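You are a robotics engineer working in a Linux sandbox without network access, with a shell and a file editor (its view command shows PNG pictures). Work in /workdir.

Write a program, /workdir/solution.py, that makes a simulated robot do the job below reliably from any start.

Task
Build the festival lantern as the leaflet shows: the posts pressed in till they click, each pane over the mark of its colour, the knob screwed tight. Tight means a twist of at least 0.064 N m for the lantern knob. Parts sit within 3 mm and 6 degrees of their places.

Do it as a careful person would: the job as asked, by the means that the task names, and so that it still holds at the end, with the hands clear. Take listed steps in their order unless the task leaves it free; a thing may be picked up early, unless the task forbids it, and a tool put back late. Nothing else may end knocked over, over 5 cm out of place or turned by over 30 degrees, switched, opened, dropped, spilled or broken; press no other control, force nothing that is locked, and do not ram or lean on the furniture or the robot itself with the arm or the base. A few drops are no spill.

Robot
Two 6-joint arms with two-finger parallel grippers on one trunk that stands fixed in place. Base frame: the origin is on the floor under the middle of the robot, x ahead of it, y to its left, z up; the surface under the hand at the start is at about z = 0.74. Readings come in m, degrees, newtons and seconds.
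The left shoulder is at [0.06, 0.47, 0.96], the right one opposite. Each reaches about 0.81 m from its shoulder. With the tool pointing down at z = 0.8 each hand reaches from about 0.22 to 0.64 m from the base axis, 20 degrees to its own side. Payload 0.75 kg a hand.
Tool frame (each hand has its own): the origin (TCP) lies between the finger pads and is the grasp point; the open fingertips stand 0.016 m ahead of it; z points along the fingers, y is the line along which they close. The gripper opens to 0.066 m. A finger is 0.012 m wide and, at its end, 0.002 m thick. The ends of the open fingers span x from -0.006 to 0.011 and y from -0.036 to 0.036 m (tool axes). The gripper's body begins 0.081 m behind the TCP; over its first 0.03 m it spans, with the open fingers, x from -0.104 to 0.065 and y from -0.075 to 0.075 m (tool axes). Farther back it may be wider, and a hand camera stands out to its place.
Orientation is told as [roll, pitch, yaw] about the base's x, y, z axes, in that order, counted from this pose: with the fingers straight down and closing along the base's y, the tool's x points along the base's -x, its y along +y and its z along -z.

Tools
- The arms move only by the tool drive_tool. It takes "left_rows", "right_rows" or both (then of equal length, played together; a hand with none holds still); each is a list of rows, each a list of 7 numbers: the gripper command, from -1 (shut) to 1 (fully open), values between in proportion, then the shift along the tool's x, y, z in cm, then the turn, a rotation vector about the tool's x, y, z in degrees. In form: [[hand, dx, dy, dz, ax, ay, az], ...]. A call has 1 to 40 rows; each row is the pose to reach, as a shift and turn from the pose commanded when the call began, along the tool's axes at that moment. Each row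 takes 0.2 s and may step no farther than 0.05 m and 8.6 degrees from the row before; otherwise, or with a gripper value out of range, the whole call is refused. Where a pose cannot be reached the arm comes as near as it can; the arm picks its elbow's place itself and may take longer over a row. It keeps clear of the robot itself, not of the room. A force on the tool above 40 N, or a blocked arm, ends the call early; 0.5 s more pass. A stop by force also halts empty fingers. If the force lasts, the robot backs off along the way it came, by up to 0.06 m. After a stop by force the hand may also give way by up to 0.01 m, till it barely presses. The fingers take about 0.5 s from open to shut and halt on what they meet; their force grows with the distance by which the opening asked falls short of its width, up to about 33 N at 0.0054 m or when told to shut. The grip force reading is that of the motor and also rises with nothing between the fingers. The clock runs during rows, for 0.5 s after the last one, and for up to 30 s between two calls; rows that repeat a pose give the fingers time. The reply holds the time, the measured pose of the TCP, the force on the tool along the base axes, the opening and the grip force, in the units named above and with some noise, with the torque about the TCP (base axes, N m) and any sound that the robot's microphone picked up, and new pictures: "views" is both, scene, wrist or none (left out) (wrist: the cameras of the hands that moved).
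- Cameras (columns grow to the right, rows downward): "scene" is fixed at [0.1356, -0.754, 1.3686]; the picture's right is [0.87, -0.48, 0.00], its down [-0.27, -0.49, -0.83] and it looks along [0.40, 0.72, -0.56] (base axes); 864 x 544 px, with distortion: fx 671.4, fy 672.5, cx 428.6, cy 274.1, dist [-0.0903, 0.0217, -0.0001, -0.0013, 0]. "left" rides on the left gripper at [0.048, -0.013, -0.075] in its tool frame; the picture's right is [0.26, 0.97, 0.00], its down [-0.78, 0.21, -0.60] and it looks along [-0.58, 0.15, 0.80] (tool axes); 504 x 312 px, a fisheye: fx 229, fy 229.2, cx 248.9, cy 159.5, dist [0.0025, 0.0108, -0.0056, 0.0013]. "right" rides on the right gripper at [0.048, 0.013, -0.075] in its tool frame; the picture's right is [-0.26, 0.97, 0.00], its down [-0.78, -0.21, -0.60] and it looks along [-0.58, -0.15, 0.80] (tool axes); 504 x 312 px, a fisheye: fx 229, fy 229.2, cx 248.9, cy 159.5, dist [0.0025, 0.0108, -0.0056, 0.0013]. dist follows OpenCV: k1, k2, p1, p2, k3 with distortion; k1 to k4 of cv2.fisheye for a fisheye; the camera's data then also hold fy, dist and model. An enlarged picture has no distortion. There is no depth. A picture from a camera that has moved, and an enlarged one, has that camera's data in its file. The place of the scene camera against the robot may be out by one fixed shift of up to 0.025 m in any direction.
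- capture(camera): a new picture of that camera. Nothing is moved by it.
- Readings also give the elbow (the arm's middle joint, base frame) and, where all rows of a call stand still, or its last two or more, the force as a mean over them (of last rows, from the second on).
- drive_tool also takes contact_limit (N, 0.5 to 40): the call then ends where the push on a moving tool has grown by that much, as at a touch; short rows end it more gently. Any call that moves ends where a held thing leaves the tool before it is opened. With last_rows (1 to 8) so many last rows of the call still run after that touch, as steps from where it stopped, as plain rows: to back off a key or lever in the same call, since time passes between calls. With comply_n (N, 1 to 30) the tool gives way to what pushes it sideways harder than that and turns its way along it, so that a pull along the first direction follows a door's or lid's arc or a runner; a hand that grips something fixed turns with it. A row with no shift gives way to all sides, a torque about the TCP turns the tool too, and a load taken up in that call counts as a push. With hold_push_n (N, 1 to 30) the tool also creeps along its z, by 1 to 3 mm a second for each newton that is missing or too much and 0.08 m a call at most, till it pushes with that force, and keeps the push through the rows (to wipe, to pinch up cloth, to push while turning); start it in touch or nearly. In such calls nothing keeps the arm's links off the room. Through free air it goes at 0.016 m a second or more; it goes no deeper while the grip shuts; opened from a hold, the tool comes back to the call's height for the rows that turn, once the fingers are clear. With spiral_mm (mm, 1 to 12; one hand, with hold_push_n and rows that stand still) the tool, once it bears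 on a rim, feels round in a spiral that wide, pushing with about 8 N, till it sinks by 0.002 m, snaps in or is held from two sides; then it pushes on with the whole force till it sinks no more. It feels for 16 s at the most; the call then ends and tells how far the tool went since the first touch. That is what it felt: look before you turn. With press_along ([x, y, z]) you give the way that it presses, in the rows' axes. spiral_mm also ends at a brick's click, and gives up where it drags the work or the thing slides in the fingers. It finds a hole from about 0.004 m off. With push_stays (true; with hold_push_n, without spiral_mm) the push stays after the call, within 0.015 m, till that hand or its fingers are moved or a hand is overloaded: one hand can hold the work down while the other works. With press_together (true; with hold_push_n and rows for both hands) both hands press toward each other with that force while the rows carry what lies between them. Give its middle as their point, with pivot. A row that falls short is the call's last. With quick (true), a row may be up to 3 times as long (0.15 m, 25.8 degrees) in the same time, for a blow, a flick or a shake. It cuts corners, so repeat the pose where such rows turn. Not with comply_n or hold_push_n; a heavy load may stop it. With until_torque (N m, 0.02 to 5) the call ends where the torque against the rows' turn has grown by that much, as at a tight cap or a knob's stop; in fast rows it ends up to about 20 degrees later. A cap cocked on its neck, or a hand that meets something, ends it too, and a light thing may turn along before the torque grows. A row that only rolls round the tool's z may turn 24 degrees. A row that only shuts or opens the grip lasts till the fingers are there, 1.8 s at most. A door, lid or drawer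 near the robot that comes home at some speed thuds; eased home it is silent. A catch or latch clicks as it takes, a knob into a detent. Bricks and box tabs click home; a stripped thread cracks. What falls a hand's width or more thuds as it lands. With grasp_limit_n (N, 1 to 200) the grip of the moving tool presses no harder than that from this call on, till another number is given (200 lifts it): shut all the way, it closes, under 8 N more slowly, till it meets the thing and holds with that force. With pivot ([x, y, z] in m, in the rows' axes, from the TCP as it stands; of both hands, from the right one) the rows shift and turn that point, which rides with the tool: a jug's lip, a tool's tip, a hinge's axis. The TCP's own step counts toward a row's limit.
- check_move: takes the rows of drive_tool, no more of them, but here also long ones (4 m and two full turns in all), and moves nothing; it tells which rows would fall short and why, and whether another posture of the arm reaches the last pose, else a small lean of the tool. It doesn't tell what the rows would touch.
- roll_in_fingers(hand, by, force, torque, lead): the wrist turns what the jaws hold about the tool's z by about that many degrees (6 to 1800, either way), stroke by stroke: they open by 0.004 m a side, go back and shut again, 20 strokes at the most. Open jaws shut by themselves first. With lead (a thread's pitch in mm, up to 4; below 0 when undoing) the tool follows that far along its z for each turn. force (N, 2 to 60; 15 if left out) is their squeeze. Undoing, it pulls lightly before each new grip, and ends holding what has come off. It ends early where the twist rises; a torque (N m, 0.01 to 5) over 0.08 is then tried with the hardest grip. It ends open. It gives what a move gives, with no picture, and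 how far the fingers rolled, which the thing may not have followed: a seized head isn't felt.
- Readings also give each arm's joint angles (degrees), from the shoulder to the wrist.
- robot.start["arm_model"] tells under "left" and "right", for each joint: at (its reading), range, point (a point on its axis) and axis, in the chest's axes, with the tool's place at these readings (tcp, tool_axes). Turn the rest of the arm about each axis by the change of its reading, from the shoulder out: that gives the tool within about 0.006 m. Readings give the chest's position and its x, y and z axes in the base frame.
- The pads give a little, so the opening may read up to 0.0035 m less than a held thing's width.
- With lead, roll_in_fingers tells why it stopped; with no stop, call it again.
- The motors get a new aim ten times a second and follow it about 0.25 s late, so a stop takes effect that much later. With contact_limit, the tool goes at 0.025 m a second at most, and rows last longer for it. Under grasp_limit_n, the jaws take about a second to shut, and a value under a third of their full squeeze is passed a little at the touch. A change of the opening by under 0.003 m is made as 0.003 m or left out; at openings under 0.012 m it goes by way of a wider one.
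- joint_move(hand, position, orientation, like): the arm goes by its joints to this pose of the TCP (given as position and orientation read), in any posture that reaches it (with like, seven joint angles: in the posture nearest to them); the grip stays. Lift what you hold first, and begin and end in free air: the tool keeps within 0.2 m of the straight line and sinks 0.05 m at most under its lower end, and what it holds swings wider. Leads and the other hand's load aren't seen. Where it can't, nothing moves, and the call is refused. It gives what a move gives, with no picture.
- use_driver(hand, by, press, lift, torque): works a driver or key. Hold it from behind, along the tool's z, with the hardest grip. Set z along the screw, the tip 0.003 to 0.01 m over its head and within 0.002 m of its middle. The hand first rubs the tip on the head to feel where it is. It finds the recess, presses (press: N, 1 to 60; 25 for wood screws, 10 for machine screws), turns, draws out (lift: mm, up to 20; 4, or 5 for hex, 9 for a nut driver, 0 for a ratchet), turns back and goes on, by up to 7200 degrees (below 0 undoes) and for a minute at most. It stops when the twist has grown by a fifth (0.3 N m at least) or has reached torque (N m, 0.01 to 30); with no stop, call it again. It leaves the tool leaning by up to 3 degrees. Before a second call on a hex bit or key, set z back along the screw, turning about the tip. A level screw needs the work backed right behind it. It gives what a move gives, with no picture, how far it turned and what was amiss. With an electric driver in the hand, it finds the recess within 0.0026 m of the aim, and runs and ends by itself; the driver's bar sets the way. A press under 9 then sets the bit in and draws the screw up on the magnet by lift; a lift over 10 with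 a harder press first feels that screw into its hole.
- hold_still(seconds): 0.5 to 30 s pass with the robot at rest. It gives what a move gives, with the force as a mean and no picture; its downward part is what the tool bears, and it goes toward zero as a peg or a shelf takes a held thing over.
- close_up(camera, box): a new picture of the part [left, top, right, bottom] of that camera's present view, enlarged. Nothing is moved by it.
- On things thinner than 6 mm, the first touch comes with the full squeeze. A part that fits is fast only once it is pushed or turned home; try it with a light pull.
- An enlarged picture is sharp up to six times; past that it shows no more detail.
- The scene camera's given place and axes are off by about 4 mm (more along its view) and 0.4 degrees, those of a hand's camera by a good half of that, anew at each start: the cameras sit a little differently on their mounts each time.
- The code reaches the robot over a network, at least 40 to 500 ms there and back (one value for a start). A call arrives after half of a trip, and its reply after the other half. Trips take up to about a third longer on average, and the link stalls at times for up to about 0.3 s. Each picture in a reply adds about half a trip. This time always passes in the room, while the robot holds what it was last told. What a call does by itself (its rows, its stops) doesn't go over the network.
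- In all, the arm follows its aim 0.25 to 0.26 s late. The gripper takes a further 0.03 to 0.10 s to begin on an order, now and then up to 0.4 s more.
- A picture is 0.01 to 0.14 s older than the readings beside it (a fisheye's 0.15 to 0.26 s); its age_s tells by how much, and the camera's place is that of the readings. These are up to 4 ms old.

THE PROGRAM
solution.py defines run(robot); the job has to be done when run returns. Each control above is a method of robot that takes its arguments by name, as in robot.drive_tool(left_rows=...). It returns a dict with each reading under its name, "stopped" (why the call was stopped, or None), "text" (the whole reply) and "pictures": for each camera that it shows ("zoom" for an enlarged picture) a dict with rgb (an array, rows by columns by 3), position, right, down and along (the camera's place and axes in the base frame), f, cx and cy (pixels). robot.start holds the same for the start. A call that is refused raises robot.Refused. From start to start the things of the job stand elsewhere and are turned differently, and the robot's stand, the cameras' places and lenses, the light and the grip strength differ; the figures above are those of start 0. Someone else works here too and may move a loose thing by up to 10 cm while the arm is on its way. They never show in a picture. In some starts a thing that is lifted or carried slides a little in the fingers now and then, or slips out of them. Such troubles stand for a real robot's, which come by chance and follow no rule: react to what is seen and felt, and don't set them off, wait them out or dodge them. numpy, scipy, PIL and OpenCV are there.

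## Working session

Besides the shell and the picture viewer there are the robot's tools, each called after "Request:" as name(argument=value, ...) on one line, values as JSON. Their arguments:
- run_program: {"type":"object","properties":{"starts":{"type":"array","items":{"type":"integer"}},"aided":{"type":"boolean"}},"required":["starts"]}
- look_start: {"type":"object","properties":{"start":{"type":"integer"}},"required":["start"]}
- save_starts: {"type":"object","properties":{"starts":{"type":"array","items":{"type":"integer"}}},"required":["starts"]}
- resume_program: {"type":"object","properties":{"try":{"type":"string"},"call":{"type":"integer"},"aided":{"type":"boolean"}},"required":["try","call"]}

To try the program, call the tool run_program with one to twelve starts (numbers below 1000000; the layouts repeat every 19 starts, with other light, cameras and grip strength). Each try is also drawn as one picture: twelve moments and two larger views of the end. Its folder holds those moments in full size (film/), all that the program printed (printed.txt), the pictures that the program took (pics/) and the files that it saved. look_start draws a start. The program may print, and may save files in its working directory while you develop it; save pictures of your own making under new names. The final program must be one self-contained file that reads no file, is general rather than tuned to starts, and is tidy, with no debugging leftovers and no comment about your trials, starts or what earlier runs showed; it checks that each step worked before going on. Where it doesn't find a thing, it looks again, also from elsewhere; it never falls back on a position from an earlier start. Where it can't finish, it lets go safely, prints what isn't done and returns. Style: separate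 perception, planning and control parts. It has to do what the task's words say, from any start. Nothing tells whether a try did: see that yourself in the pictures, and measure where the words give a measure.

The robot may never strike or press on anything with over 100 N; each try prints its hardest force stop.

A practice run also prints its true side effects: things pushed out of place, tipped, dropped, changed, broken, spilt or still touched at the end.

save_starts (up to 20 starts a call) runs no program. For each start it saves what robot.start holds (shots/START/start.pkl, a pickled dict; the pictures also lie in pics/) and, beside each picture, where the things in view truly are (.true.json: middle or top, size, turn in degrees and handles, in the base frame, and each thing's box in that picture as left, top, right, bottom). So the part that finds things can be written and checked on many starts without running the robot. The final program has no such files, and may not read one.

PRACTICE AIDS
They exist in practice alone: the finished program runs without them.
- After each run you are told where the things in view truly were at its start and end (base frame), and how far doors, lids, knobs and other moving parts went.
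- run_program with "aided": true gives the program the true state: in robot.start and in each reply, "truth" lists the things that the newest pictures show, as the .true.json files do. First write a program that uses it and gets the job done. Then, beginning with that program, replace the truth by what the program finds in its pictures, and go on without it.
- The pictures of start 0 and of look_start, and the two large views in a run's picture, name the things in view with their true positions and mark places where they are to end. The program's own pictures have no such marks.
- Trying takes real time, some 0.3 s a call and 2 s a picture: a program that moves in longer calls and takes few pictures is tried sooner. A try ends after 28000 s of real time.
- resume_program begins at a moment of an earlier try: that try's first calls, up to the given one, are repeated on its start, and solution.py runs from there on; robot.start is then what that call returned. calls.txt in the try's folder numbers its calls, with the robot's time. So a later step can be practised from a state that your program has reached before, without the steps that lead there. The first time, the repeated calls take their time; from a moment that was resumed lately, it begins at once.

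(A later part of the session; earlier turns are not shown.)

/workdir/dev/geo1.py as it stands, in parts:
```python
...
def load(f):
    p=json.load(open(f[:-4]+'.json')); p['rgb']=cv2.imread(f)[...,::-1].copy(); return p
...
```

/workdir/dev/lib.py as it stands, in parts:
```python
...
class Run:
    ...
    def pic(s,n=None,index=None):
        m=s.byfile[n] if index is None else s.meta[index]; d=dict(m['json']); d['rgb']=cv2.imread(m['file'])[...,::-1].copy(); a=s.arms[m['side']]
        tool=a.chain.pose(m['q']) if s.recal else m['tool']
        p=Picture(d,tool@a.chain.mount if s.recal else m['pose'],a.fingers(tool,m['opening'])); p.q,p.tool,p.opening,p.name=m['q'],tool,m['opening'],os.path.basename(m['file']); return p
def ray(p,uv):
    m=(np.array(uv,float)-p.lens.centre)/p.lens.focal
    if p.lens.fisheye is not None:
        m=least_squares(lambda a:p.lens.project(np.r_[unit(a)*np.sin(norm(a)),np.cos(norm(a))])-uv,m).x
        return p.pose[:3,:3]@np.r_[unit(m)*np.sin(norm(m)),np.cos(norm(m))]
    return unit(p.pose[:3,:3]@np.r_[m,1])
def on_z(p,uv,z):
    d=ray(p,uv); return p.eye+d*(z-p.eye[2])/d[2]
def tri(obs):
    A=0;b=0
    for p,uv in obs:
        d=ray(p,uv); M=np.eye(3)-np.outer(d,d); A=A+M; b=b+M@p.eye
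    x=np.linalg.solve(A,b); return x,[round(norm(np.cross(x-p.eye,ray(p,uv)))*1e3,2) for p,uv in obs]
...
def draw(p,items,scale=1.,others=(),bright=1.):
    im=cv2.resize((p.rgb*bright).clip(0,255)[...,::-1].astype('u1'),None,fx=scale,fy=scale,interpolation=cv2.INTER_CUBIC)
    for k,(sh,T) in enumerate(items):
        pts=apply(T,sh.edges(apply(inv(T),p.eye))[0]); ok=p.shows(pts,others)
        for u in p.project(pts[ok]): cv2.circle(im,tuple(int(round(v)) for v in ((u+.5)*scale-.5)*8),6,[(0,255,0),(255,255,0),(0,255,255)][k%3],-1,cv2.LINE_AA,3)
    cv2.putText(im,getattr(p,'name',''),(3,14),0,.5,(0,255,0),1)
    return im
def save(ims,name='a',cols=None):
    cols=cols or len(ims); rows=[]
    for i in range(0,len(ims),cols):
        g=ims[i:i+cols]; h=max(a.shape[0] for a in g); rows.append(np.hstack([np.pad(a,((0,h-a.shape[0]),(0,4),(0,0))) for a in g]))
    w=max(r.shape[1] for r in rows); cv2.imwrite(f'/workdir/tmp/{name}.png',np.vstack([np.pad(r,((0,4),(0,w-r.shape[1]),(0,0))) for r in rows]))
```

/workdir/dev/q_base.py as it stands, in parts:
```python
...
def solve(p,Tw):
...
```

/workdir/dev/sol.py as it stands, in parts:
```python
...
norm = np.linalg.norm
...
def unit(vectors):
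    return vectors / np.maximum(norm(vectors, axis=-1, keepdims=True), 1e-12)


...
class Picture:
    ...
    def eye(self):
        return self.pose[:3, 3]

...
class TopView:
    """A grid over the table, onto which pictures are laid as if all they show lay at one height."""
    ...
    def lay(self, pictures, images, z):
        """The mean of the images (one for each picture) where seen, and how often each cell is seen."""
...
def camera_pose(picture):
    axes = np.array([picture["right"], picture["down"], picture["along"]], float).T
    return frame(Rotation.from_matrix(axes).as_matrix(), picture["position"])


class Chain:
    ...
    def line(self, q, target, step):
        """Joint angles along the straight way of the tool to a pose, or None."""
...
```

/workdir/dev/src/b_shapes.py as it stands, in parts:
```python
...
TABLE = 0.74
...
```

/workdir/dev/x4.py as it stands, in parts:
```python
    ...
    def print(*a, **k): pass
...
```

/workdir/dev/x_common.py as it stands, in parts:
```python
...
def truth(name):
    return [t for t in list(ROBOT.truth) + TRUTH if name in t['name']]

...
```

```bash
cd /workdir && cat dev/x2.py; cat dev/lib.py; cat dev/x4.py; head -c 3500 tmp/truth.txt
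```

```text
def experiment(robot):
    global TRUTH
    TRUTH = list(robot.truth)
    L, R = Arm(robot, 'left'), Arm(robot, 'right')
    chains = {'left': L.chain, 'right': R.chain}; S = []
    L.anchor(); R.anchor()
    xpark(L)
    T = xcalibrate(R, chains, S)
    for tgt in [(.33, -.25), (.52, -.25), (.45, -.48)]:
        xgo(R, view_posture(R.chain, np.array([*tgt, TABLE]), .36, 0, 0, 0, 20 * DEG)); R.capture(); TRUTH += robot.truth
    W.floor = TABLE
    k = dict(centre=[0.3461, -0.3729, .754])
    zoom(R, k['centre'], .025, .17, 60, 25, 38); zoom(R, k['centre'], .025, .2, 0, 0, 10)
    # drag the base
    goal = upright(T[:3, 3] + [-.06, -.06, 0], yaw_of(T) + 60 * DEG)
    k = int(np.argmin([abs(wrap(yaw_of(T) + (60 * k - 60) * DEG - 0 * DEG)) for k in range(6)]))
    G = upright((0, 0, 0), (60 * k - 60) * DEG) @ frame(tool_rotation(0), (0, -.0481, .009))
    xgo(R, R.chain.joints(shift(z=.04) @ T @ G)); R.slide(shift(z=.012) @ T @ G); R.settle(T @ G, np.zeros(3)); R.slide(T @ G); R.capture()
    R.move_fingers(0); print('grip', R.opening, R.reply['right_grasp_force'])
    n = 14; path = [R.q]
    for i in range(1, n + 1):
        B = upright(T[:3, 3] + (goal[:3, 3] - T[:3, 3]) * i / n, yaw_of(T) + 60 * DEG * i / n); path.append(R.chain.joints(B @ G, path[-1]))
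    print('drag', R.creep(path[1:], free=False), gap(goal @ G, R.pose) * [1e3, 1e3, 1e3, 57, 57, 57], R.reply['right_force'])
    R.move_fingers(.066); R.slide(shift(z=.04) @ R.pose, 10 * MM)
    xgo(R, view_posture(R.chain, goal[:3, 3], .25)); s, f = sight(R, goal, spread_of((4, 4, 1), (.5, .5, 3)), 1); S.append(s); T = calibrate(chains, S)[1]
    print('dragged', f.share, gap(goal, T) * [1e3, 1e3, 1e3, 57, 57, 57])
    W.floor = TABLE + .145; xpark(R)
    T = xcalibrate(L, chains, S, T, 1); W.floor = TABLE
    NOTES.append(('S', S)); NOTES.append(('cal', {s: (c.offsets, c.mount) for s, c in chains.items()}))
    posts = sorted(t['centre'] for t in TRUTH[:16] if 'post' in t['name']); yaw = (truth('post')[0]['yaw'] + 90) * DEG
    rack = W.add('rack', RACK, upright((*posts[0][:2], TABLE), yaw))
    for k in range(6): W.add('post', POST, upright((.046 * k, 0, .019), 30 * DEG), rack); W.add('pane', PANE, upright((.046 * k, .12, .004), 90 * DEG), rack)
    base = W.add('base', BASE, T)
    GR = Group([(RACK, np.eye(4))] + [(t.shape, t.local) for t in W.on(rack)])
    xgo(L, view_posture(L.chain, apply(rack.pose, (.115, .06, .05)), .36, 0, 0, 0, 15 * DEG)); p = L.close_up(apply(rack.pose, GR.corners))
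    f = fit_pose([p], GR, rack.pose, spread_of((5, 5, 1), (.3, .3, 1.5))); print('rack', f.share, gap(rack.pose, f.pose) * 1e3); rack.put(f.pose)
    for i, post in enumerate(W.on(rack, 'post')[:2]):
        G = frame(tool_rotation(-30 * DEG, 15 * DEG), (0, 0, .092)); L.set_opening(.04)
        if i == 0: G = frame(tool_rotation(-90 * DEG, 10 * DEG), (0, 0, .092))
        xgo(L, L.chain.joints(post.pose @ G @ shift(z=-.06)))
        p = L.close_up(apply(post.pose, POST.corners), 8); f = fit_pose([p], POST, post.pose, spread_of((1.5, 1.5, .5), (.5, .5, 3)), W.scenery([post]))
        print('post', round(f.share, 2), gap(post.pose, f.pose) * [1e3, 1e3, 1e3, 57, 57, 57]); post.put(f.pose, rack)
        L.slide(post.pose @ G); L.settle(post.pose @ G, np.zeros(3), 1 * MM); L.move_fingers(0); post.put(post.pose, L); print('grip', L.opening, L.reply['left_grasp_force'])
        L.slide(shift(z=.035) @ L.pose, free=False)
        load = (POST, post.local)
        if i == 0:
            xgo(L, L.chain.joints(frame(tool_rotation(0), (.33, .12, 1.04))), load, [post])
            for pt, size in [(apply(post.pose, (0, 0, -.002)), .02), (L.pose[:3, 3] + [0, 0, .03], .1)]:
                Rt = tool_rotation(75 * DEG, 45 * DEG); q = R.chain.joints(frame(Rt, pt - Rt @ (R.chain.mount[:3, 3] + .26 * np.array([-np.sin(.6), 0, np.cos(.6)]))))
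                if q is None: print('no side view'); continue
                xgo(R, q); R.close_up(pt + box(*[(-size, size)] * 3) * .62, 0); NOTES.append(('held', L.pose, L.opening, post.pose))
            xgo(L, L.chain.joints(frame(tool_rotation(-100 * DEG), (.33, .12, 1.04))), load, [post]); R.close_up(pt + box(*[(-size, size)] * 3) * .62, 0); NOTES.append(('held', L.pose, L.opening, post.pose))
            R.close_up(L.pose[:3, 3] + box(*[(-.03, .03)] * 3) * .62, 0)
            xpark(R)
        order = np.argsort([-norm(apply(base.pose @ socket_pose(k), np.zeros(3)) - L.chain.shoulder) for k in range(6)])
        k = order[2 + i]; az = bearing(base.position - L.chain.shoulder)
        m = int(np.argmin([abs(wrap(bearing((base.pose @ upright((0, 0, 0), m * 60 * DEG) @ inv(post.local))[:3, 1]) - np.pi / 2 - az)) for m in range(6)]))
        seat = socket_pose(k) @ upright((0, 0, 0), m * 60 * DEG)
        def tool(h): return shift(z=h) @ base.pose @ seat @ inv(post.local)
        xgo(L, L.chain.joints(tool(.04)), load, [post])
        for h in (.022, .017):
            L.slide(tool(h), 3 * MM)
            p = L.close_up(apply(base.pose, BASE.corners), 4); f = fit_pose([p], BASE, base.pose, spread_of(1.5, .5), W.scenery([base])); print('base', round(f.share, 2), gap(base.pose, f.pose) * [1e3, 1e3, 1e3, 57, 57, 57]); base.put(f.pose)
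            p = L.close_up(apply(post.pose, POST.corners), 4); f = fit_pose([p], POST, post.pose, spread_of((2, 2, 1), (1.5, 1.5, 3))); print('held', round(f.share, 2), gap(post.pose, f.pose) * [1e3, 1e3, 1e3, 57, 57, 57]); post.put(f.pose, L)
        tip = apply(post.local, (0, 0, -PEG))
        def err(): return ((apply(L.pose, tip) - apply(tool(0), tip)) * 1e3).round(1)
        print('before', err()); n = len(MOVES); L.settle(tool(.017), tip); print('settled', err(), len(MOVES) - n)
        L.close_up(apply(post.pose, box((-.015, .015), (-.015, .015), (-.02, .01))))
        L.dip(tool(.007), tip, free=False); print('dip', err(), odd(L))
        L.dip(tool(0), tip, free=False); print('dip', err(), odd(L), L.reply['left_force'])
        a0 = L.aim.copy()
        for F in (10, 20, 30):
            d = a0 + L.push_aims(F, tip); L.drive([L.aim + (d - L.aim) * s for s in (.3, .6, 1, 1)]); print(F, err(), odd(L), L.reply['left_force'])
            if 'click' in L.reply['text'] or L.reply['stopped']: break
        L.drive([L.q - L.lag.mean(0)] * 2); L.move_fingers(.036); post.put(seat, None); post.holder = base
        L.slide(L.pose @ shift(z=-.06), 10 * MM); L.close_up(apply(post.pose, POST.corners), 8)
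import pickle,json,glob,os,sys,time
from sol import *
np.set_printoptions(suppress=True,precision=2,linewidth=200)
class Fake: pass
class Run:
    def __init__(s,folder,recal=False):
        s.folder=folder if os.path.isdir(folder) else '/workdir/runs/'+folder
        d=pickle.load(open(s.folder+'/log.pkl','rb')); s.log,s.meta,s.moves,s.notes=d['log'],d['pics'],d['moves'],d['notes']
        s.files=[f for f in sorted(glob.glob(s.folder+'/pics/*.png'),key=lambda f:int(os.path.basename(f).split('_')[0])) if not os.path.basename(f).startswith('000_')]
        st=dict(s.log[0][2]); 
        for c in st['pictures']: st['pictures'][c]['rgb']=np.zeros((312,504,3))
        r=Fake(); r.start=st; s.arms={k:Arm(r,k) for k in ('left','right')}
        s.recal=recal
        for n in s.notes:
            if isinstance(n[0],str) and n[0]=='cal':
                for k,(o,m) in n[1].items(): s.arms[k].chain.offsets,s.arms[k].chain.mount=o,m
        s.byfile={}
        js=[json.load(open(f[:-4]+'.json')) for f in s.files]; j=0
        for m in s.meta:
            for k in range(j,len(js)):
                if abs(js[k]['f']-m['f'])<1e-6 and abs(js[k]['cx']-m['cx'])<1e-6 and norm(np.array(js[k]['position'])-m['position'])<1e-6:
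                    m['file']=s.files[k]; m['json']=js[k]; j=k+1; s.byfile[int(os.path.basename(s.files[k]).split('_')[0])]=m; break
    def pic(s,n=None,index=None):
        m=s.byfile[n] if index is None else s.meta[index]; d=dict(m['json']); d['rgb']=cv2.imread(m['file'])[...,::-1].copy(); a=s.arms[m['side']]
        tool=a.chain.pose(m['q']) if s.recal else m['tool']
        p=Picture(d,tool@a.chain.mount if s.recal else m['pose'],a.fingers(tool,m['opening'])); p.q,p.tool,p.opening,p.name=m['q'],tool,m['opening'],os.path.basename(m['file']); return p
def ray(p,uv):
    m=(np.array(uv,float)-p.lens.centre)/p.lens.focal
    if p.lens.fisheye is not None:
        m=least_squares(lambda a:p.lens.project(np.r_[unit(a)*np.sin(norm(a)),np.cos(norm(a))])-uv,m).x
        return p.pose[:3,:3]@np.r_[unit(m)*np.sin(norm(m)),np.cos(norm(m))]
    return unit(p.pose[:3,:3]@np.r_[m,1])
def on_z(p,uv,z):
    d=ray(p,uv); return p.eye+d*(z-p.eye[2])/d[2]
def tri(obs):
    A=0;b=0
    for p,uv in obs:
        d=ray(p,uv); M=np.eye(3)-np.outer(d,d); A=A+M; b=b+M@p.eye
    x=np.linalg.solve(A,b); return x,[round(norm(np.cross(x-p.eye,ray(p,uv)))*1e3,2) for p,uv in obs]
def ortho(p,o,ex,ey,xr,yr,px,grid=5):
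    xs=np.arange(xr[0],xr[1],1/px); ys=np.arange(yr[1],yr[0],-1/px); X,Y=np.meshgrid(xs,ys)
    P=np.array(o)+X[...,None]*1e-3*np.array(ex)+Y[...,None]*1e-3*np.array(ey)
    im=cv2.remap(p.rgb,p.project(P).astype('f4'),None,cv2.INTER_CUBIC).clip(0,255).astype('u1')[...,::-1].copy()
    if grid:
        ov=im.copy()
        for x in range(int(np.ceil(xr[0]/grid))*grid,int(xr[1])+1,grid): u=int(round((x-xr[0])*px)); cv2.line(ov,(u,0),(u,len(ys)),(255,255,255)); cv2.putText(im,str(x),(u+2,12),0,.4,(0,255,255)); cv2.putText(ov,str(x),(u+2,12),0,.4,(0,255,255))
        for y in range(int(np.ceil(yr[0]/grid))*grid,int(yr[1])+1,grid): v=int(round((yr[1]-y)*px)); cv2.line(ov,(0,v),(len(xs),v),(255,255,255)); cv2.putText(im,str(y),(2,v-2),0,.4,(0,255,255)); cv2.putText(ov,str(y),(2,v-2),0,.4,(0,255,255))
        im=cv2.addWeighted(im,.7,ov,.3,0)
    return im
def side(p,o,xr,yr,px,grid=5):
    d=unit((np.array(o)-p.eye)*[1,1,0]); return ortho(p,o,np.cross(d,UP),UP,xr,yr,px,grid)
def draw(p,items,scale=1.,others=(),bright=1.):
    im=cv2.resize((p.rgb*bright).clip(0,255)[...,::-1].astype('u1'),None,fx=scale,fy=scale,interpolation=cv2.INTER_CUBIC)
    for k,(sh,T) in enumerate(items):
        pts=apply(T,sh.edges(apply(inv(T),p.eye))[0]); ok=p.shows(pts,others)
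        for u in p.project(pts[ok]): cv2.circle(im,tuple(int(round(v)) for v in ((u+.5)*scale-.5)*8),6,[(0,255,0),(255,255,0),(0,255,255)][k%3],-1,cv2.LINE_AA,3)
    cv2.putText(im,getattr(p,'name',''),(3,14),0,.5,(0,255,0),1)
    return im
def save(ims,name='a',cols=None):
    cols=cols or len(ims); rows=[]
    for i in range(0,len(ims),cols):
        g=ims[i:i+cols]; h=max(a.shape[0] for a in g); rows.append(np.hstack([np.pad(a,((0,h-a.shape[0]),(0,4),(0,0))) for a in g]))
    w=max(r.shape[1] for r in rows); cv2.imwrite(f'/workdir/tmp/{name}.png',np.vstack([np.pad(r,((0,4),(0,w-r.shape[1]),(0,0))) for r in rows]))
def experiment(robot):
    L, R = Arm(robot, 'left'), Arm(robot, 'right')
    chains = {'right': R.chain}; S = []
    L.anchor(); R.anchor()
    xpark(L)
    global sight, print
    _s = sight; _p = print
    def sight(arm, *a):
        if len(S) >= 2: arm.capture()
        return _s(arm, *a)
    def print(*a, **k): pass
    T = xcalibrate(R, chains, S); print = _p
    for tgt in [(.33, -.27), (.52, -.2), (.5, -.48), (.4, .12)]:
        q = view_posture(R.chain, np.array([*tgt, TABLE]), .4, 0, 0, 0, 22 * DEG)
        if q is None: print('no', tgt); continue
        xgo(R, q); R.capture()
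    NOTES.append(('S', S)); NOTES.append(('cal', {s: (c.offsets, c.mount) for s, c in chains.items()})); NOTES.append(('base', T)); print(len(S))
== 0 [ 0.1356 -0.754   1.3686] [0.4039, 0.3953, 0.9877] [0.2855, -0.0383, 1.069] [-0.0001, -0.0, 0.96] [1.0, -0.0002, 0.0]
   posts 6 [0.373, 0.253, 0.81] [0.603, 0.246, 0.81] [-92.0, -92.0, -92.0, -92.0, -92.0, -92.0] [0.017, 0.019, 0.129]
   panes otoptp [0.376, 0.373, 0.796] [0.606, 0.366, 0.796] -92.0 [0.051, 0.003, 0.104]
   electric candle [0.555, -0.152, 0.773] [0.038, 0.038, 0.058] -90.0 [0.744, 0.802] {}
   lantern base [0.466, 0.046, 0.751] [0.176, 0.152, 0.022] -140.0 [0.74, 0.762] {}
   lantern crown ring [0.412, -0.24, 0.757] [0.16, 0.139, 0.011] -90.0 [0.752, 0.763] {}
   lantern dome [0.556, -0.291, 0.776] [0.092, 0.092, 0.065] 67.0 [0.744, 0.809] {}
== 1 [-0.1514  1.3727  1.7486] [0.3134, 0.3448, 1.0856] [0.3517, -0.0106, 0.9541] [-0.0002, 0.0003, 0.96] [1.0, -0.0002, 0.0]
   posts 6 [0.273, 0.241, 0.81] [0.501, 0.263, 0.81] [-84.0, -84.0, -84.0, -84.0, -84.0, -84.0] [0.017, 0.019, 0.129]
   panes otoptp [0.261, 0.36, 0.796] [0.49, 0.383, 0.796] -84.0 [0.051, 0.003, 0.104]
   electric candle [0.48, -0.152, 0.773] [0.038, 0.038, 0.058] 18.0 [0.744, 0.802] {}
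   lantern base [0.367, 0.059, 0.751] [0.176, 0.152, 0.022] 34.0 [0.74, 0.762] {}
   lantern crown ring [0.312, -0.24, 0.757] [0.16, 0.139, 0.011] -90.0 [0.752, 0.763] {}
   lantern dome [0.457, -0.282, 0.777] [0.092, 0.092, 0.065] 27.0 [0.743, 0.811] {}
== 2 [-0.4633 -0.676   2.2664] [0.3791, 0.2934, 0.9821] [0.3386, -0.0976, 0.9902] [0.0001, 0.0001, 0.96] [1.0, -0.0002, 0.0]
   posts 6 [0.274, 0.147, 0.81] [0.503, 0.168, 0.81] [-85.0, -85.0, -85.0, -85.0, -85.0, -85.0] [0.017, 0.019, 0.129]
   panes otoptp [0.263, 0.266, 0.796] [0.492, 0.288, 0.796] -85.0 [0.051, 0.003, 0.104]
   electric candle [0.586, -0.356, 0.769] [0.038, 0.038, 0.058] -114.0 [0.74, 0.798] {}
   lantern base [0.372, -0.033, 0.751] [0.176, 0.152, 0.022] -175.0 [0.74, 0.762] {}
   lantern crown ring [0.312, -0.34, 0.757] [0.16, 0.139, 0.011] -90.0 [0.752, 0.763] {}
   lantern dome [0.448, -0.34, 0.776] [0.092, 0.092, 0.065] -90.0 [0.744, 0.809] {}
== 3 [ 0.0454 -0.2171  1.772 ] [0.3472, 0.2735, 0.9953] [0.351, -0.0302, 0.9548] [-0.0001, -0.0, 0.9598] [1.0, -0.0002, 0.0]
   posts 6 [0.313, 0.22, 0.81] [0.543, 0.206, 0.81] [-94.0, -94.0, -94.0, -94.0, -94.0, -94.0] [0.017, 0.019, 0.129]
   panes otoptp [0.321, 0.34, 0.796] [0.55, 0.325, 0.796] -94.0 [0.051, 0.003, 0.104]
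   electric candle [0.669, -0.266, 0.769] [0.038, 0.038, 0.058] 64.0 [0.74, 0.798] {}
   lantern base [0.363, 0.005, 0.751] [0.176, 0.152, 0.022] 29.0 [0.74, 0.762] {}
   lantern crown ring [0.362, -0.29, 0.757] [0.16, 0.139, 0.011] -90.0 [0.752, 0.763] {}
   lantern dome [0.498, -0.29, 0.776] [0.092, 0.092, 0.065] -90.0 [0.744, 0.809] {}
== 4 [-0.2408 -0.7555  1.8291] [0.3075, 0.4234, 1.0871] [0.3516, 0.0205, 0.9541] [0.0, -0.0001, 0.9602] [1.0, 0.0, 0.0]
   posts 6 [0.217, 0.27, 0.81] [0.447, 0.252, 0.81] [-94.0, -94.0, -94.0, -94.0, -94.0, -94.0] [0.017, 0.019, 0.129]
   panes otoptp [0.226, 0.39, 0.796] [0.456, 0.372, 0.796] -94.0 [0.051, 0.003, 0.104]
   electric candle [0.535, -0.259, 0.769] [0.038, 0.038, 0.058] 61.0 [0.74, 0.798] {}
   lantern base [0.314, 0.054, 0.751] [0.176, 0.152, 0.022] -107.0 [0.74, 0.762] {}
   lantern crown ring [0.262, -0.24, 0.757] [0.16, 0.139, 0.011] -90.0 [0.752, 0.763] {}
   lantern dome [0.398, -0.24, 0.776] [0.092, 0.092, 0.065] -90.0 [0.744, 0.809] {}
== 5 [-0.2718 -0.9354  2.2633] [0.3364, 0.104, 0.9843] [0.2996, -0.1864, 1.0842] [0.0, -0.0002, 0.9599] [1.0, -0.0002, 0.0]
   posts 6 [0.271,
```

View /workdir/start0/pics/000_scene.png

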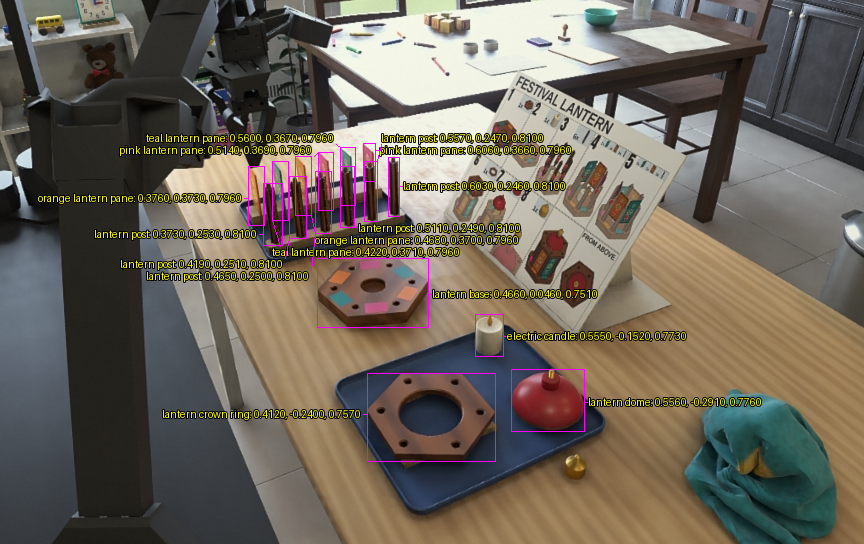

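```bash
cd /workdir && python3 - <<'E'
import re,ast
t=open('tmp/truth.txt').read().split('== ')[1:]
for b in t:
    L=b.split('\n'); n=L[0].split()[0]
    def g(k):
        for l in L:
            if k in l:
                a=re.findall(r'\[([^\]]*)\]',l); v=[float(x) for x in a[0].split(',')]; 
                y=re.findall(r'\] (-?\d+\.0) ',l)
                return v,(y[0] if y else '')
        return None
    out=[n.rjust(2)]
    for k in ['posts','panes','base','candle','ring','dome']:
        r=g(k)
        out.append(k[:4]+' '+('-' if r is None else '%.3f %6.3f %.3f %5s'%(*r[0],r[1][:-2])))
    print(' | '.join(out))
E
cat shots/0/pics/000_scene.true.json | head -c 1500; ls shots/0 shots/0/pics
```

```text
 0 | post 0.373  0.253 0.810       | pane 0.376  0.373 0.796   -92 | base 0.466  0.046 0.751  -140 | cand 0.555 -0.152 0.773   -90 | ring 0.412 -0.240 0.757   -90 | dome 0.556 -0.291 0.776    67
 1 | post 0.273  0.241 0.810       | pane 0.261  0.360 0.796   -84 | base 0.367  0.059 0.751    34 | cand 0.480 -0.152 0.773    18 | ring 0.312 -0.240 0.757   -90 | dome 0.457 -0.282 0.777    27
 2 | post 0.274  0.147 0.810       | pane 0.263  0.266 0.796   -85 | base 0.372 -0.033 0.751  -175 | cand 0.586 -0.356 0.769  -114 | ring 0.312 -0.340 0.757   -90 | dome 0.448 -0.340 0.776   -90
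 3 | post 0.313  0.220 0.810       | pane 0.321  0.340 0.796   -94 | base 0.363  0.005 0.751    29 | cand 0.669 -0.266 0.769    64 | ring 0.362 -0.290 0.757   -90 | dome 0.498 -0.290 0.776   -90
 4 | post 0.217  0.270 0.810       | pane 0.226  0.390 0.796   -94 | base 0.314  0.054 0.751  -107 | cand 0.535 -0.259 0.769    61 | ring 0.262 -0.240 0.757   -90 | dome 0.398 -0.240 0.776   -90
 5 | post 0.271  0.058 0.810       | pane 0.267  0.178 0.796   -88 | base 0.350 -0.199 0.751   -19 | cand 0.640 -0.401 0.769   -81 | ring 0.312 -0.440 0.757   -90 | dome 0.448 -0.440 0.776   -90
 6 | post 0.274  0.056 0.810       | pane 0.263  0.175 0.796   -85 | base 0.387 -0.153 0.751    13 | cand 0.604 -0.514 0.769  -167 | ring 0.312 -0.440 0.757   -90 | dome 0.448 -0.440 0.776   -90
 7 | post 0.220  0.162 0.810       | pane 0.225  0.282 0.796   -92 | base 0.289 -0.085 0.751   -21 | cand 0.540 -0.349 0.769   -47 | ring 0.262 -0.340 0.757   -90 | dome 0.398 -0.340 0.776   -90
 8 | post 0.314  0.294 0.810       | pane 0.312  0.414 0.796   -89 | base 0.404  0.092 0.751    29 | cand 0.666 -0.153 0.769  -180 | ring 0.362 -0.190 0.757   -90 | dome 0.376 -0.371 0.772   -40
 9 | post 0.218  0.105 0.810       | pane 0.223  0.225 0.796   -92 | base 0.282 -0.071 0.751    20 | cand 0.483 -0.266 0.769   124 | ring 0.262 -0.390 0.757   -90 | dome 0.398 -0.390 0.776   -90
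10 | post 0.261  0.197 0.810       | pane 0.266  0.317 0.796   -92 | base 0.301 -0.003 0.751  -170 | cand 0.536 -0.252 0.769    10 | ring 0.312 -0.290 0.757   -90 | dome 0.456 -0.365 0.777   155
11 | post 0.266  0.134 0.810       | pane 0.250  0.253 0.796   -82 | base 0.378 -0.059 0.751  -171 | cand 0.455 -0.252 0.773   -90 | ring 0.312 -0.340 0.757   -90 | dome 0.448 -0.340 0.776   -90
12 | post 0.373  0.093 0.810       | pane 0.374  0.213 0.796   -90 | base 0.454 -0.102 0.751  -122 | cand 0.678 -0.467 0.769   171 | ring 0.412 -0.390 0.757   -90 | dome 0.548 -0.390 0.776   -90
13 | post 0.330  0.180 0.810       | pane 0.326  0.300 0.796   -88 | base 0.363 -0.008 0.751    40 | cand 0.583 -0.184 0.769   -52 | ring 0.362 -0.290 0.757   -90 | dome 0.506 -0.304 0.776   168
14 | post 0.308  0.217 0.810       | pane 0.325  0.336 0.796   -99 | base 0.425 -0.002 0.751    30 | cand 0.686 -0.346 0.769   154 | ring 0.362 -0.290 0.757   -90 | dome 0.498 -0.290 0.776   -90
15 | post 0.327  0.285 0.810       | pane 0.343  0.404 0.796   -98 | base 0.446  0.049 0.751   176 | cand 0.580 -0.139 0.769   -96 | ring 0.362 -0.240 0.757   -90 | dome 0.498 -0.240 0.776   -90
16 | post 0.222  0.181 0.810       | pane 0.232  0.300 0.796   -95 | base 0.274 -0.092 0.751   178 | cand 0.484 -0.224 0.769  -169 | ring 0.262 -0.340 0.757   -90 | dome 0.333 -0.512 0.772    87
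17 | post 0.214  0.152 0.810       | pane 0.224  0.271 0.796   -95 | base 0.355 -0.099 0.751    87 | cand 0.397 -0.257 0.773  -108 | ring 0.262 -0.340 0.757   -90 | dome 0.410 -0.365 0.777   117
18 | post 0.250  0.045 0.810       | pane 0.250  0.165 0.796   -90 | base 0.366 -0.164 0.751   -58 | cand 0.580 -0.400 0.769    96 | ring 0.312 -0.440 0.757   -90 | dome 0.448 -0.440 0.776   -90
{"time_s": 0.0, "things": [{"name": "lantern base", "centre": [0.466, 0.046, 0.751], "size": [0.176, 0.152, 0.022], "yaw": -140.0, "tilt": 0, "foot_top_z": [0.74, 0.762], "box": [317, 258, 428, 327]}, {"name": "electric candle", "centre": [0.555, -0.152, 0.773], "size": [0.038, 0.038, 0.058], "yaw": -90.0, "tilt": 0, "foot_top_z": [0.744, 0.802], "box": [475, 314, 503, 356]}, {"name": "pink lantern pane", "centre": [0.514, 0.369, 0.796], "size": [0.051, 0.003, 0.104], "yaw": -92.0, "tilt": 0, "foot_top_z": [0.744, 0.848], "box": [318, 152, 333, 210]}, {"name": "orange lantern pane", "centre": [0.376, 0.373, 0.796], "size": [0.051, 0.003, 0.104], "yaw": -92.0, "tilt": 0, "foot_top_z": [0.744, 0.848], "box": [248, 166, 264, 225]}, {"name": "teal lantern pane", "centre": [0.56, 0.367, 0.796], "size": [0.051, 0.003, 0.104], "yaw": -92.0, "tilt": 0, "foot_top_z": [0.744, 0.848], "box": [340, 147, 355, 205]}, {"name": "pink lantern pane", "centre": [0.606, 0.366, 0.796], "size": [0.051, 0.003, 0.104], "yaw": -92.0, "tilt": 0, "foot_top_z": [0.744, 0.848], "box": [363, 143, 375, 181]}, {"name": "orange lantern pane", "centre": [0.468, 0.37, 0.796], "size": [0.051, 0.003, 0.104], "yaw": -92.0, "tilt": 0, "foot_top_z": [0.744, 0.848], "box": [295, 156, 311, 215]}, {"name": "teal lantern pane", "centre": [0.422, 0.371, 0.796], "size": [0.051, 0.003, 0.104], "yaw": -92.0, "tilt": 0, "foot_top_z": [0.744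, 0.848], "box": [272, 161, 288, 220]}, {"name": "lantern crown ring", "centre": [0.4shots/0:
pics
start.pkl

shots/0/pics:
000_left.json
000_left.png
000_left.true.json
000_right.json
000_right.png
000_right.true.json
000_scene.json
000_scene.png
000_scene.true.json
```

```bash
cd /workdir/dev && cat > m8.py <<'E'
from lib import *
ims=[]
for s in (0,5,11,13,16,17):
    r=Run(f'011_start{s}',True); ks=[k for k in sorted(r.byfile) if 'zoom' not in r.byfile[k]['file']]
    p=r.pic(ks[-3]); ims.append(draw(p,[],1.25))
save(ims,cols=3)
E
python3 m8.py
```

```text
(no output)
```

View /workdir/tmp/a.png

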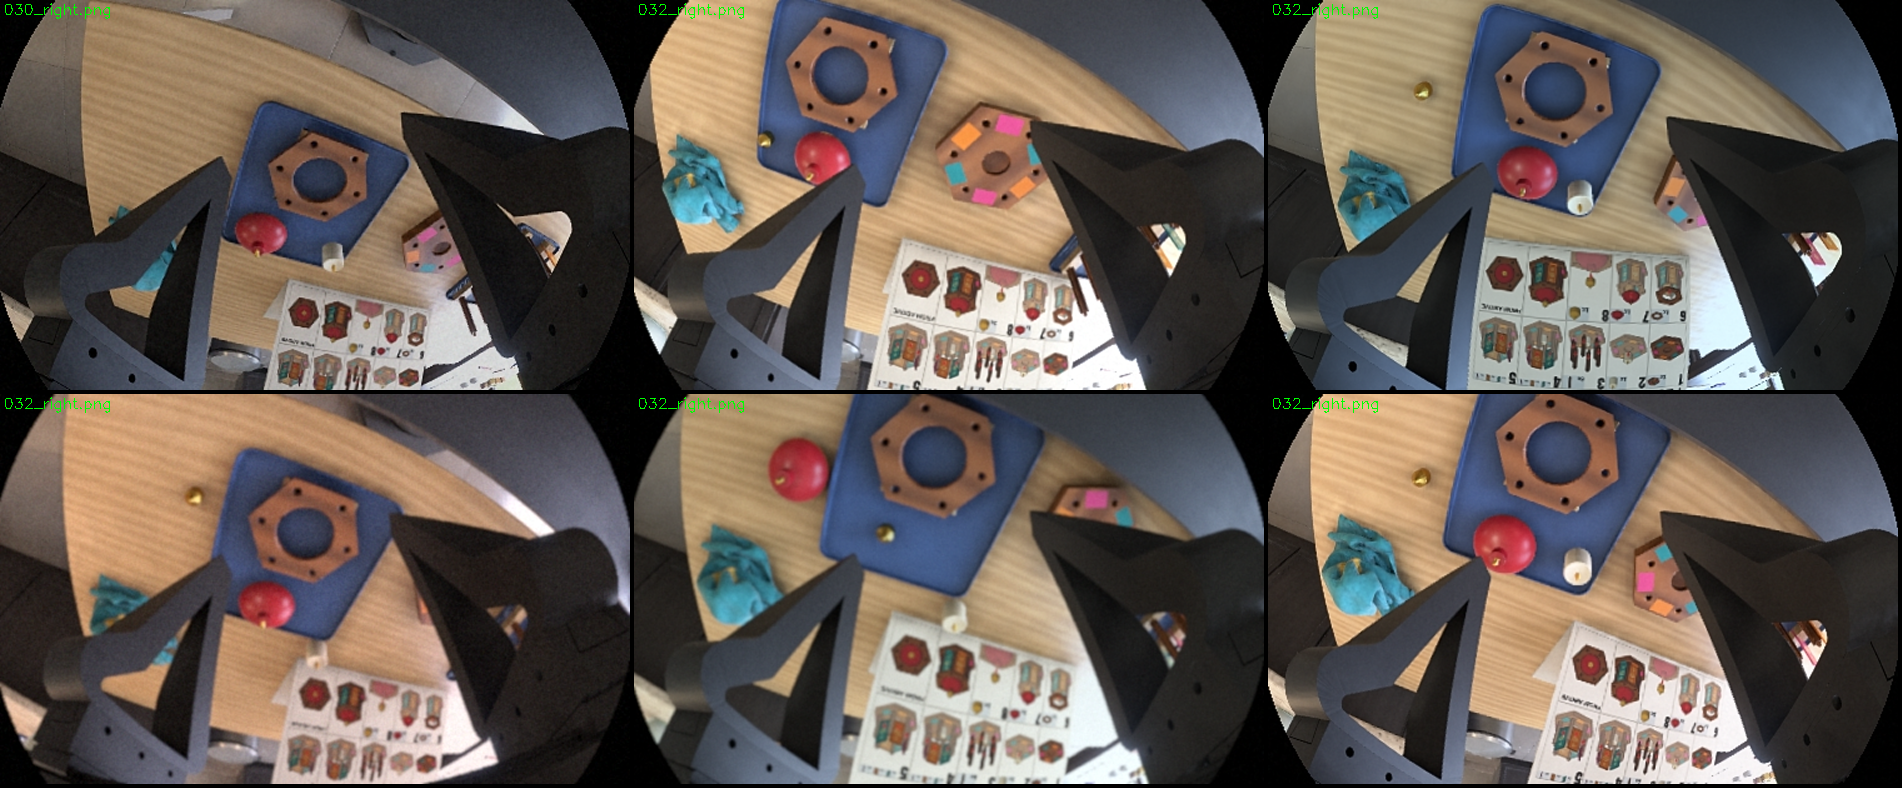

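```bash
cd /workdir/dev && cat > m8.py <<'E'
from lib import *
ims=[]
r=Run('011_start0',True); ks=[k for k in sorted(r.byfile) if 'zoom' not in r.byfile[k]['file']]
print(ks)
for k in ks[-8:-4]+ks[-3:-1]:
    p=r.pic(k); ims.append(draw(p,[],1.25))
save(ims,cols=3)
E
python3 m8.py; cat ../start0/pics/000_scene.json | head -c 900
```

```text
[4, 7, 10, 14, 18, 23, 27, 30, 33, 35]
{"position": [0.1356, -0.754, 1.3686], "right": [0.8745, -0.485, 0.0], "down": [-0.2718, -0.49, -0.8282], "along": [0.4017, 0.7243, -0.5604], "f": 671.4, "cx": 428.6, "cy": 274.1, "fy": 672.5, "dist": [-0.0903, 0.0217, -0.0001, -0.0013, 0], "model": "radial", "age_s": 0.115}
```

View /workdir/tmp/a.png

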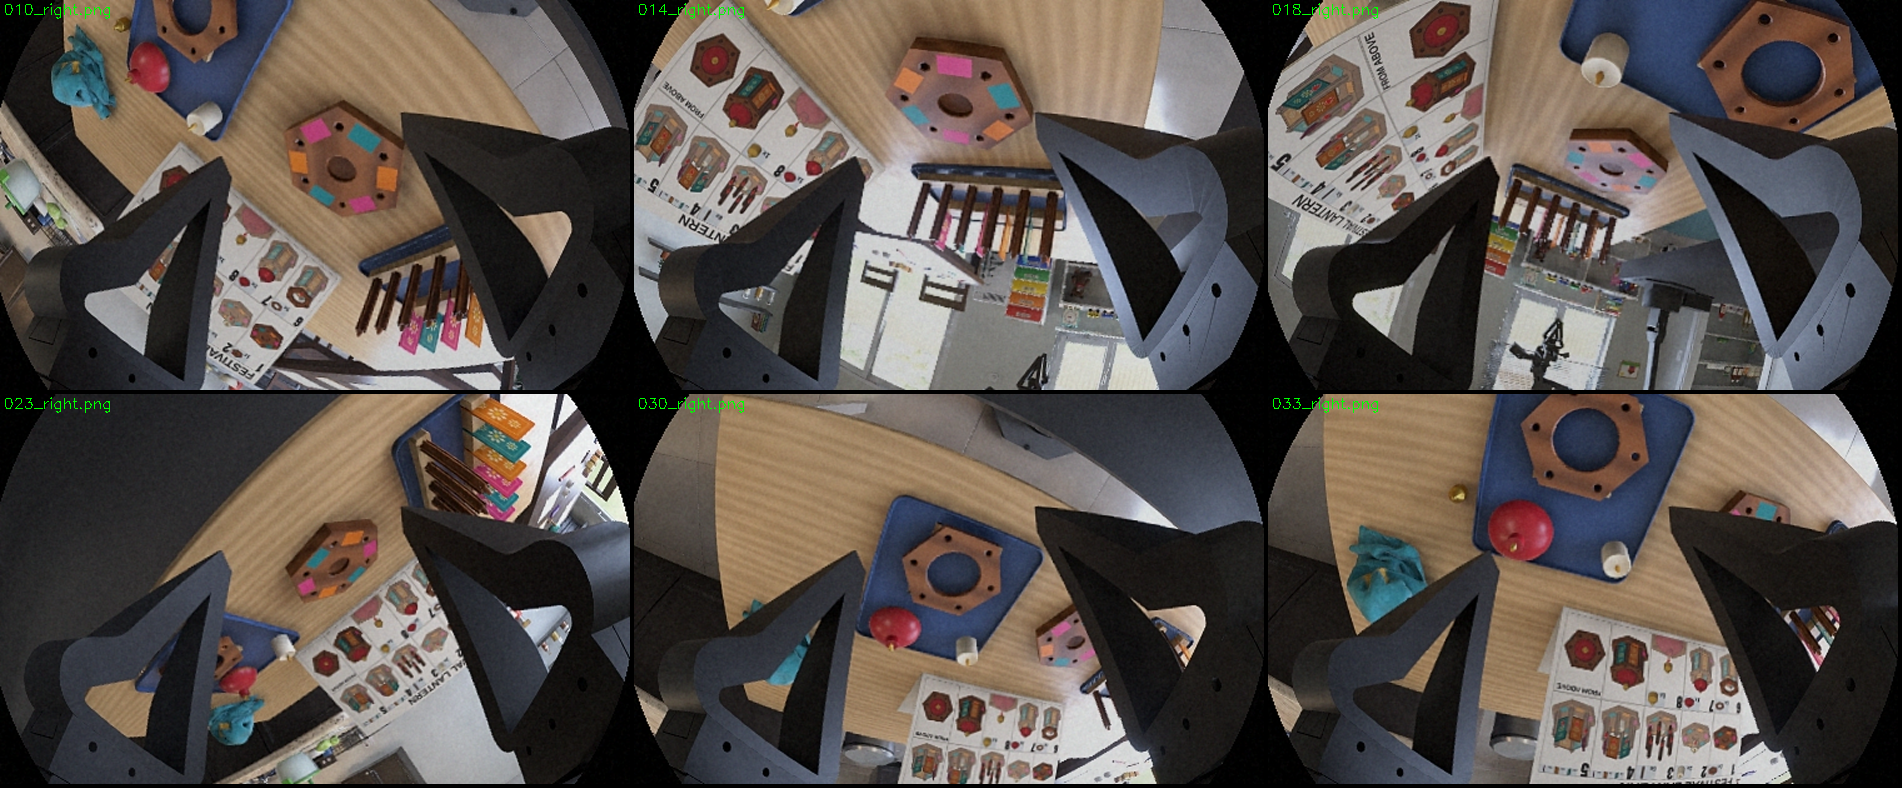

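```bash
cd /workdir/dev && cat > m8.py <<'E'
from lib import *
r=Run('011_start0',True)
P={k:r.pic(k) for k in (10,23,30,33)}
f=lambda u,v:(np.array([u,v])+.5)/1.25-.5
print('br',tri([(P[10],f(181,143)),(P[30],f(286,281)),(P[33],f(295,213))]), on_z(P[33],f(295,213),.74))
print('bl',tri([(P[10],f(340,275)),(P[30],f(429,308))]), on_z(P[10],f(340,275),.74))
j=json.load(open('/workdir/start0/pics/000_scene.json'))
def sray(u,v):
    K=np.array([[j['f'],0,j['cx']],[0,j['fy'],j['cy']],[0,0,1]]); m=cv2.undistortPoints(np.array([[[u,v]]],float),K,np.array(j['dist'],float)).ravel()
    return unit(camera_pose(j)[:3,:3]@np.r_[m,1])
e=np.array(j['position'])
np.set_printoptions(precision=3)
for n,uv in dict(br=(583,332),bl=(452,222),foot=(671,304)).items():
    d=sray(*uv); print(n,e+d*(.74-e[2])/d[2])
d=sray(697,152); p=P[23]; d2=ray(p,f(345,331))
A=np.eye(3)-np.outer(d,d); B=np.eye(3)-np.outer(d2,d2); x=np.linalg.solve(A+B,A@e+B@p.eye); print('tr',x,norm(np.cross(x-e,d)))
d=sray(522,70); print('tl',e+d*(x[2]-e[2])/d[2])
# top views
ims=[]
for s in (0,5,11,13,16,17):
    r=Run(f'011_start{s}',True); ks=[k for k in sorted(r.byfile) if 'zoom' not in r.byfile[k]['file']]
    pics=[r.pic(k) for k in ks[-3:]]
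    v=TopView((.1,-.75),(.85,.3),.002); im,seen=v.lay(pics,[p.rgb for p in pics],TABLE)
    im=im[::-1,::-1,::-1].clip(0,255).astype('u1').copy()
    for x in np.arange(.2,.85,.1): cv2.line(im,(0,int((.85-x)/.002)),(8,int((.85-x)/.002)),(0,255,0)); cv2.putText(im,'%.1f'%x,(10,int((.85-x)/.002)+4),0,.4,(0,255,0))
    for y in np.arange(-.7,.3,.1): cv2.putText(im,'|%.1f'%y,(int((.3-y)/.002),370),0,.4,(0,255,0))
    ims.append(im)
save(ims,cols=3)
E
python3 m8.py
```

```text
br (array([ 0.69, -0.21,  0.74]), [np.float64(1.16), np.float64(3.78), np.float64(3.47)]) [ 0.69 -0.21  0.74]
bl (array([0.71, 0.2 , 0.74]), [np.float64(2.49), np.float64(2.49)]) [0.71 0.21 0.74]
br [ 0.713 -0.188  0.74 ]
bl [0.71 0.19 0.74]
foot [ 0.882 -0.202  0.74 ]
tr [ 0.826 -0.234  0.982] 0.03841192998688903
tl [0.904 0.264 0.982]
```

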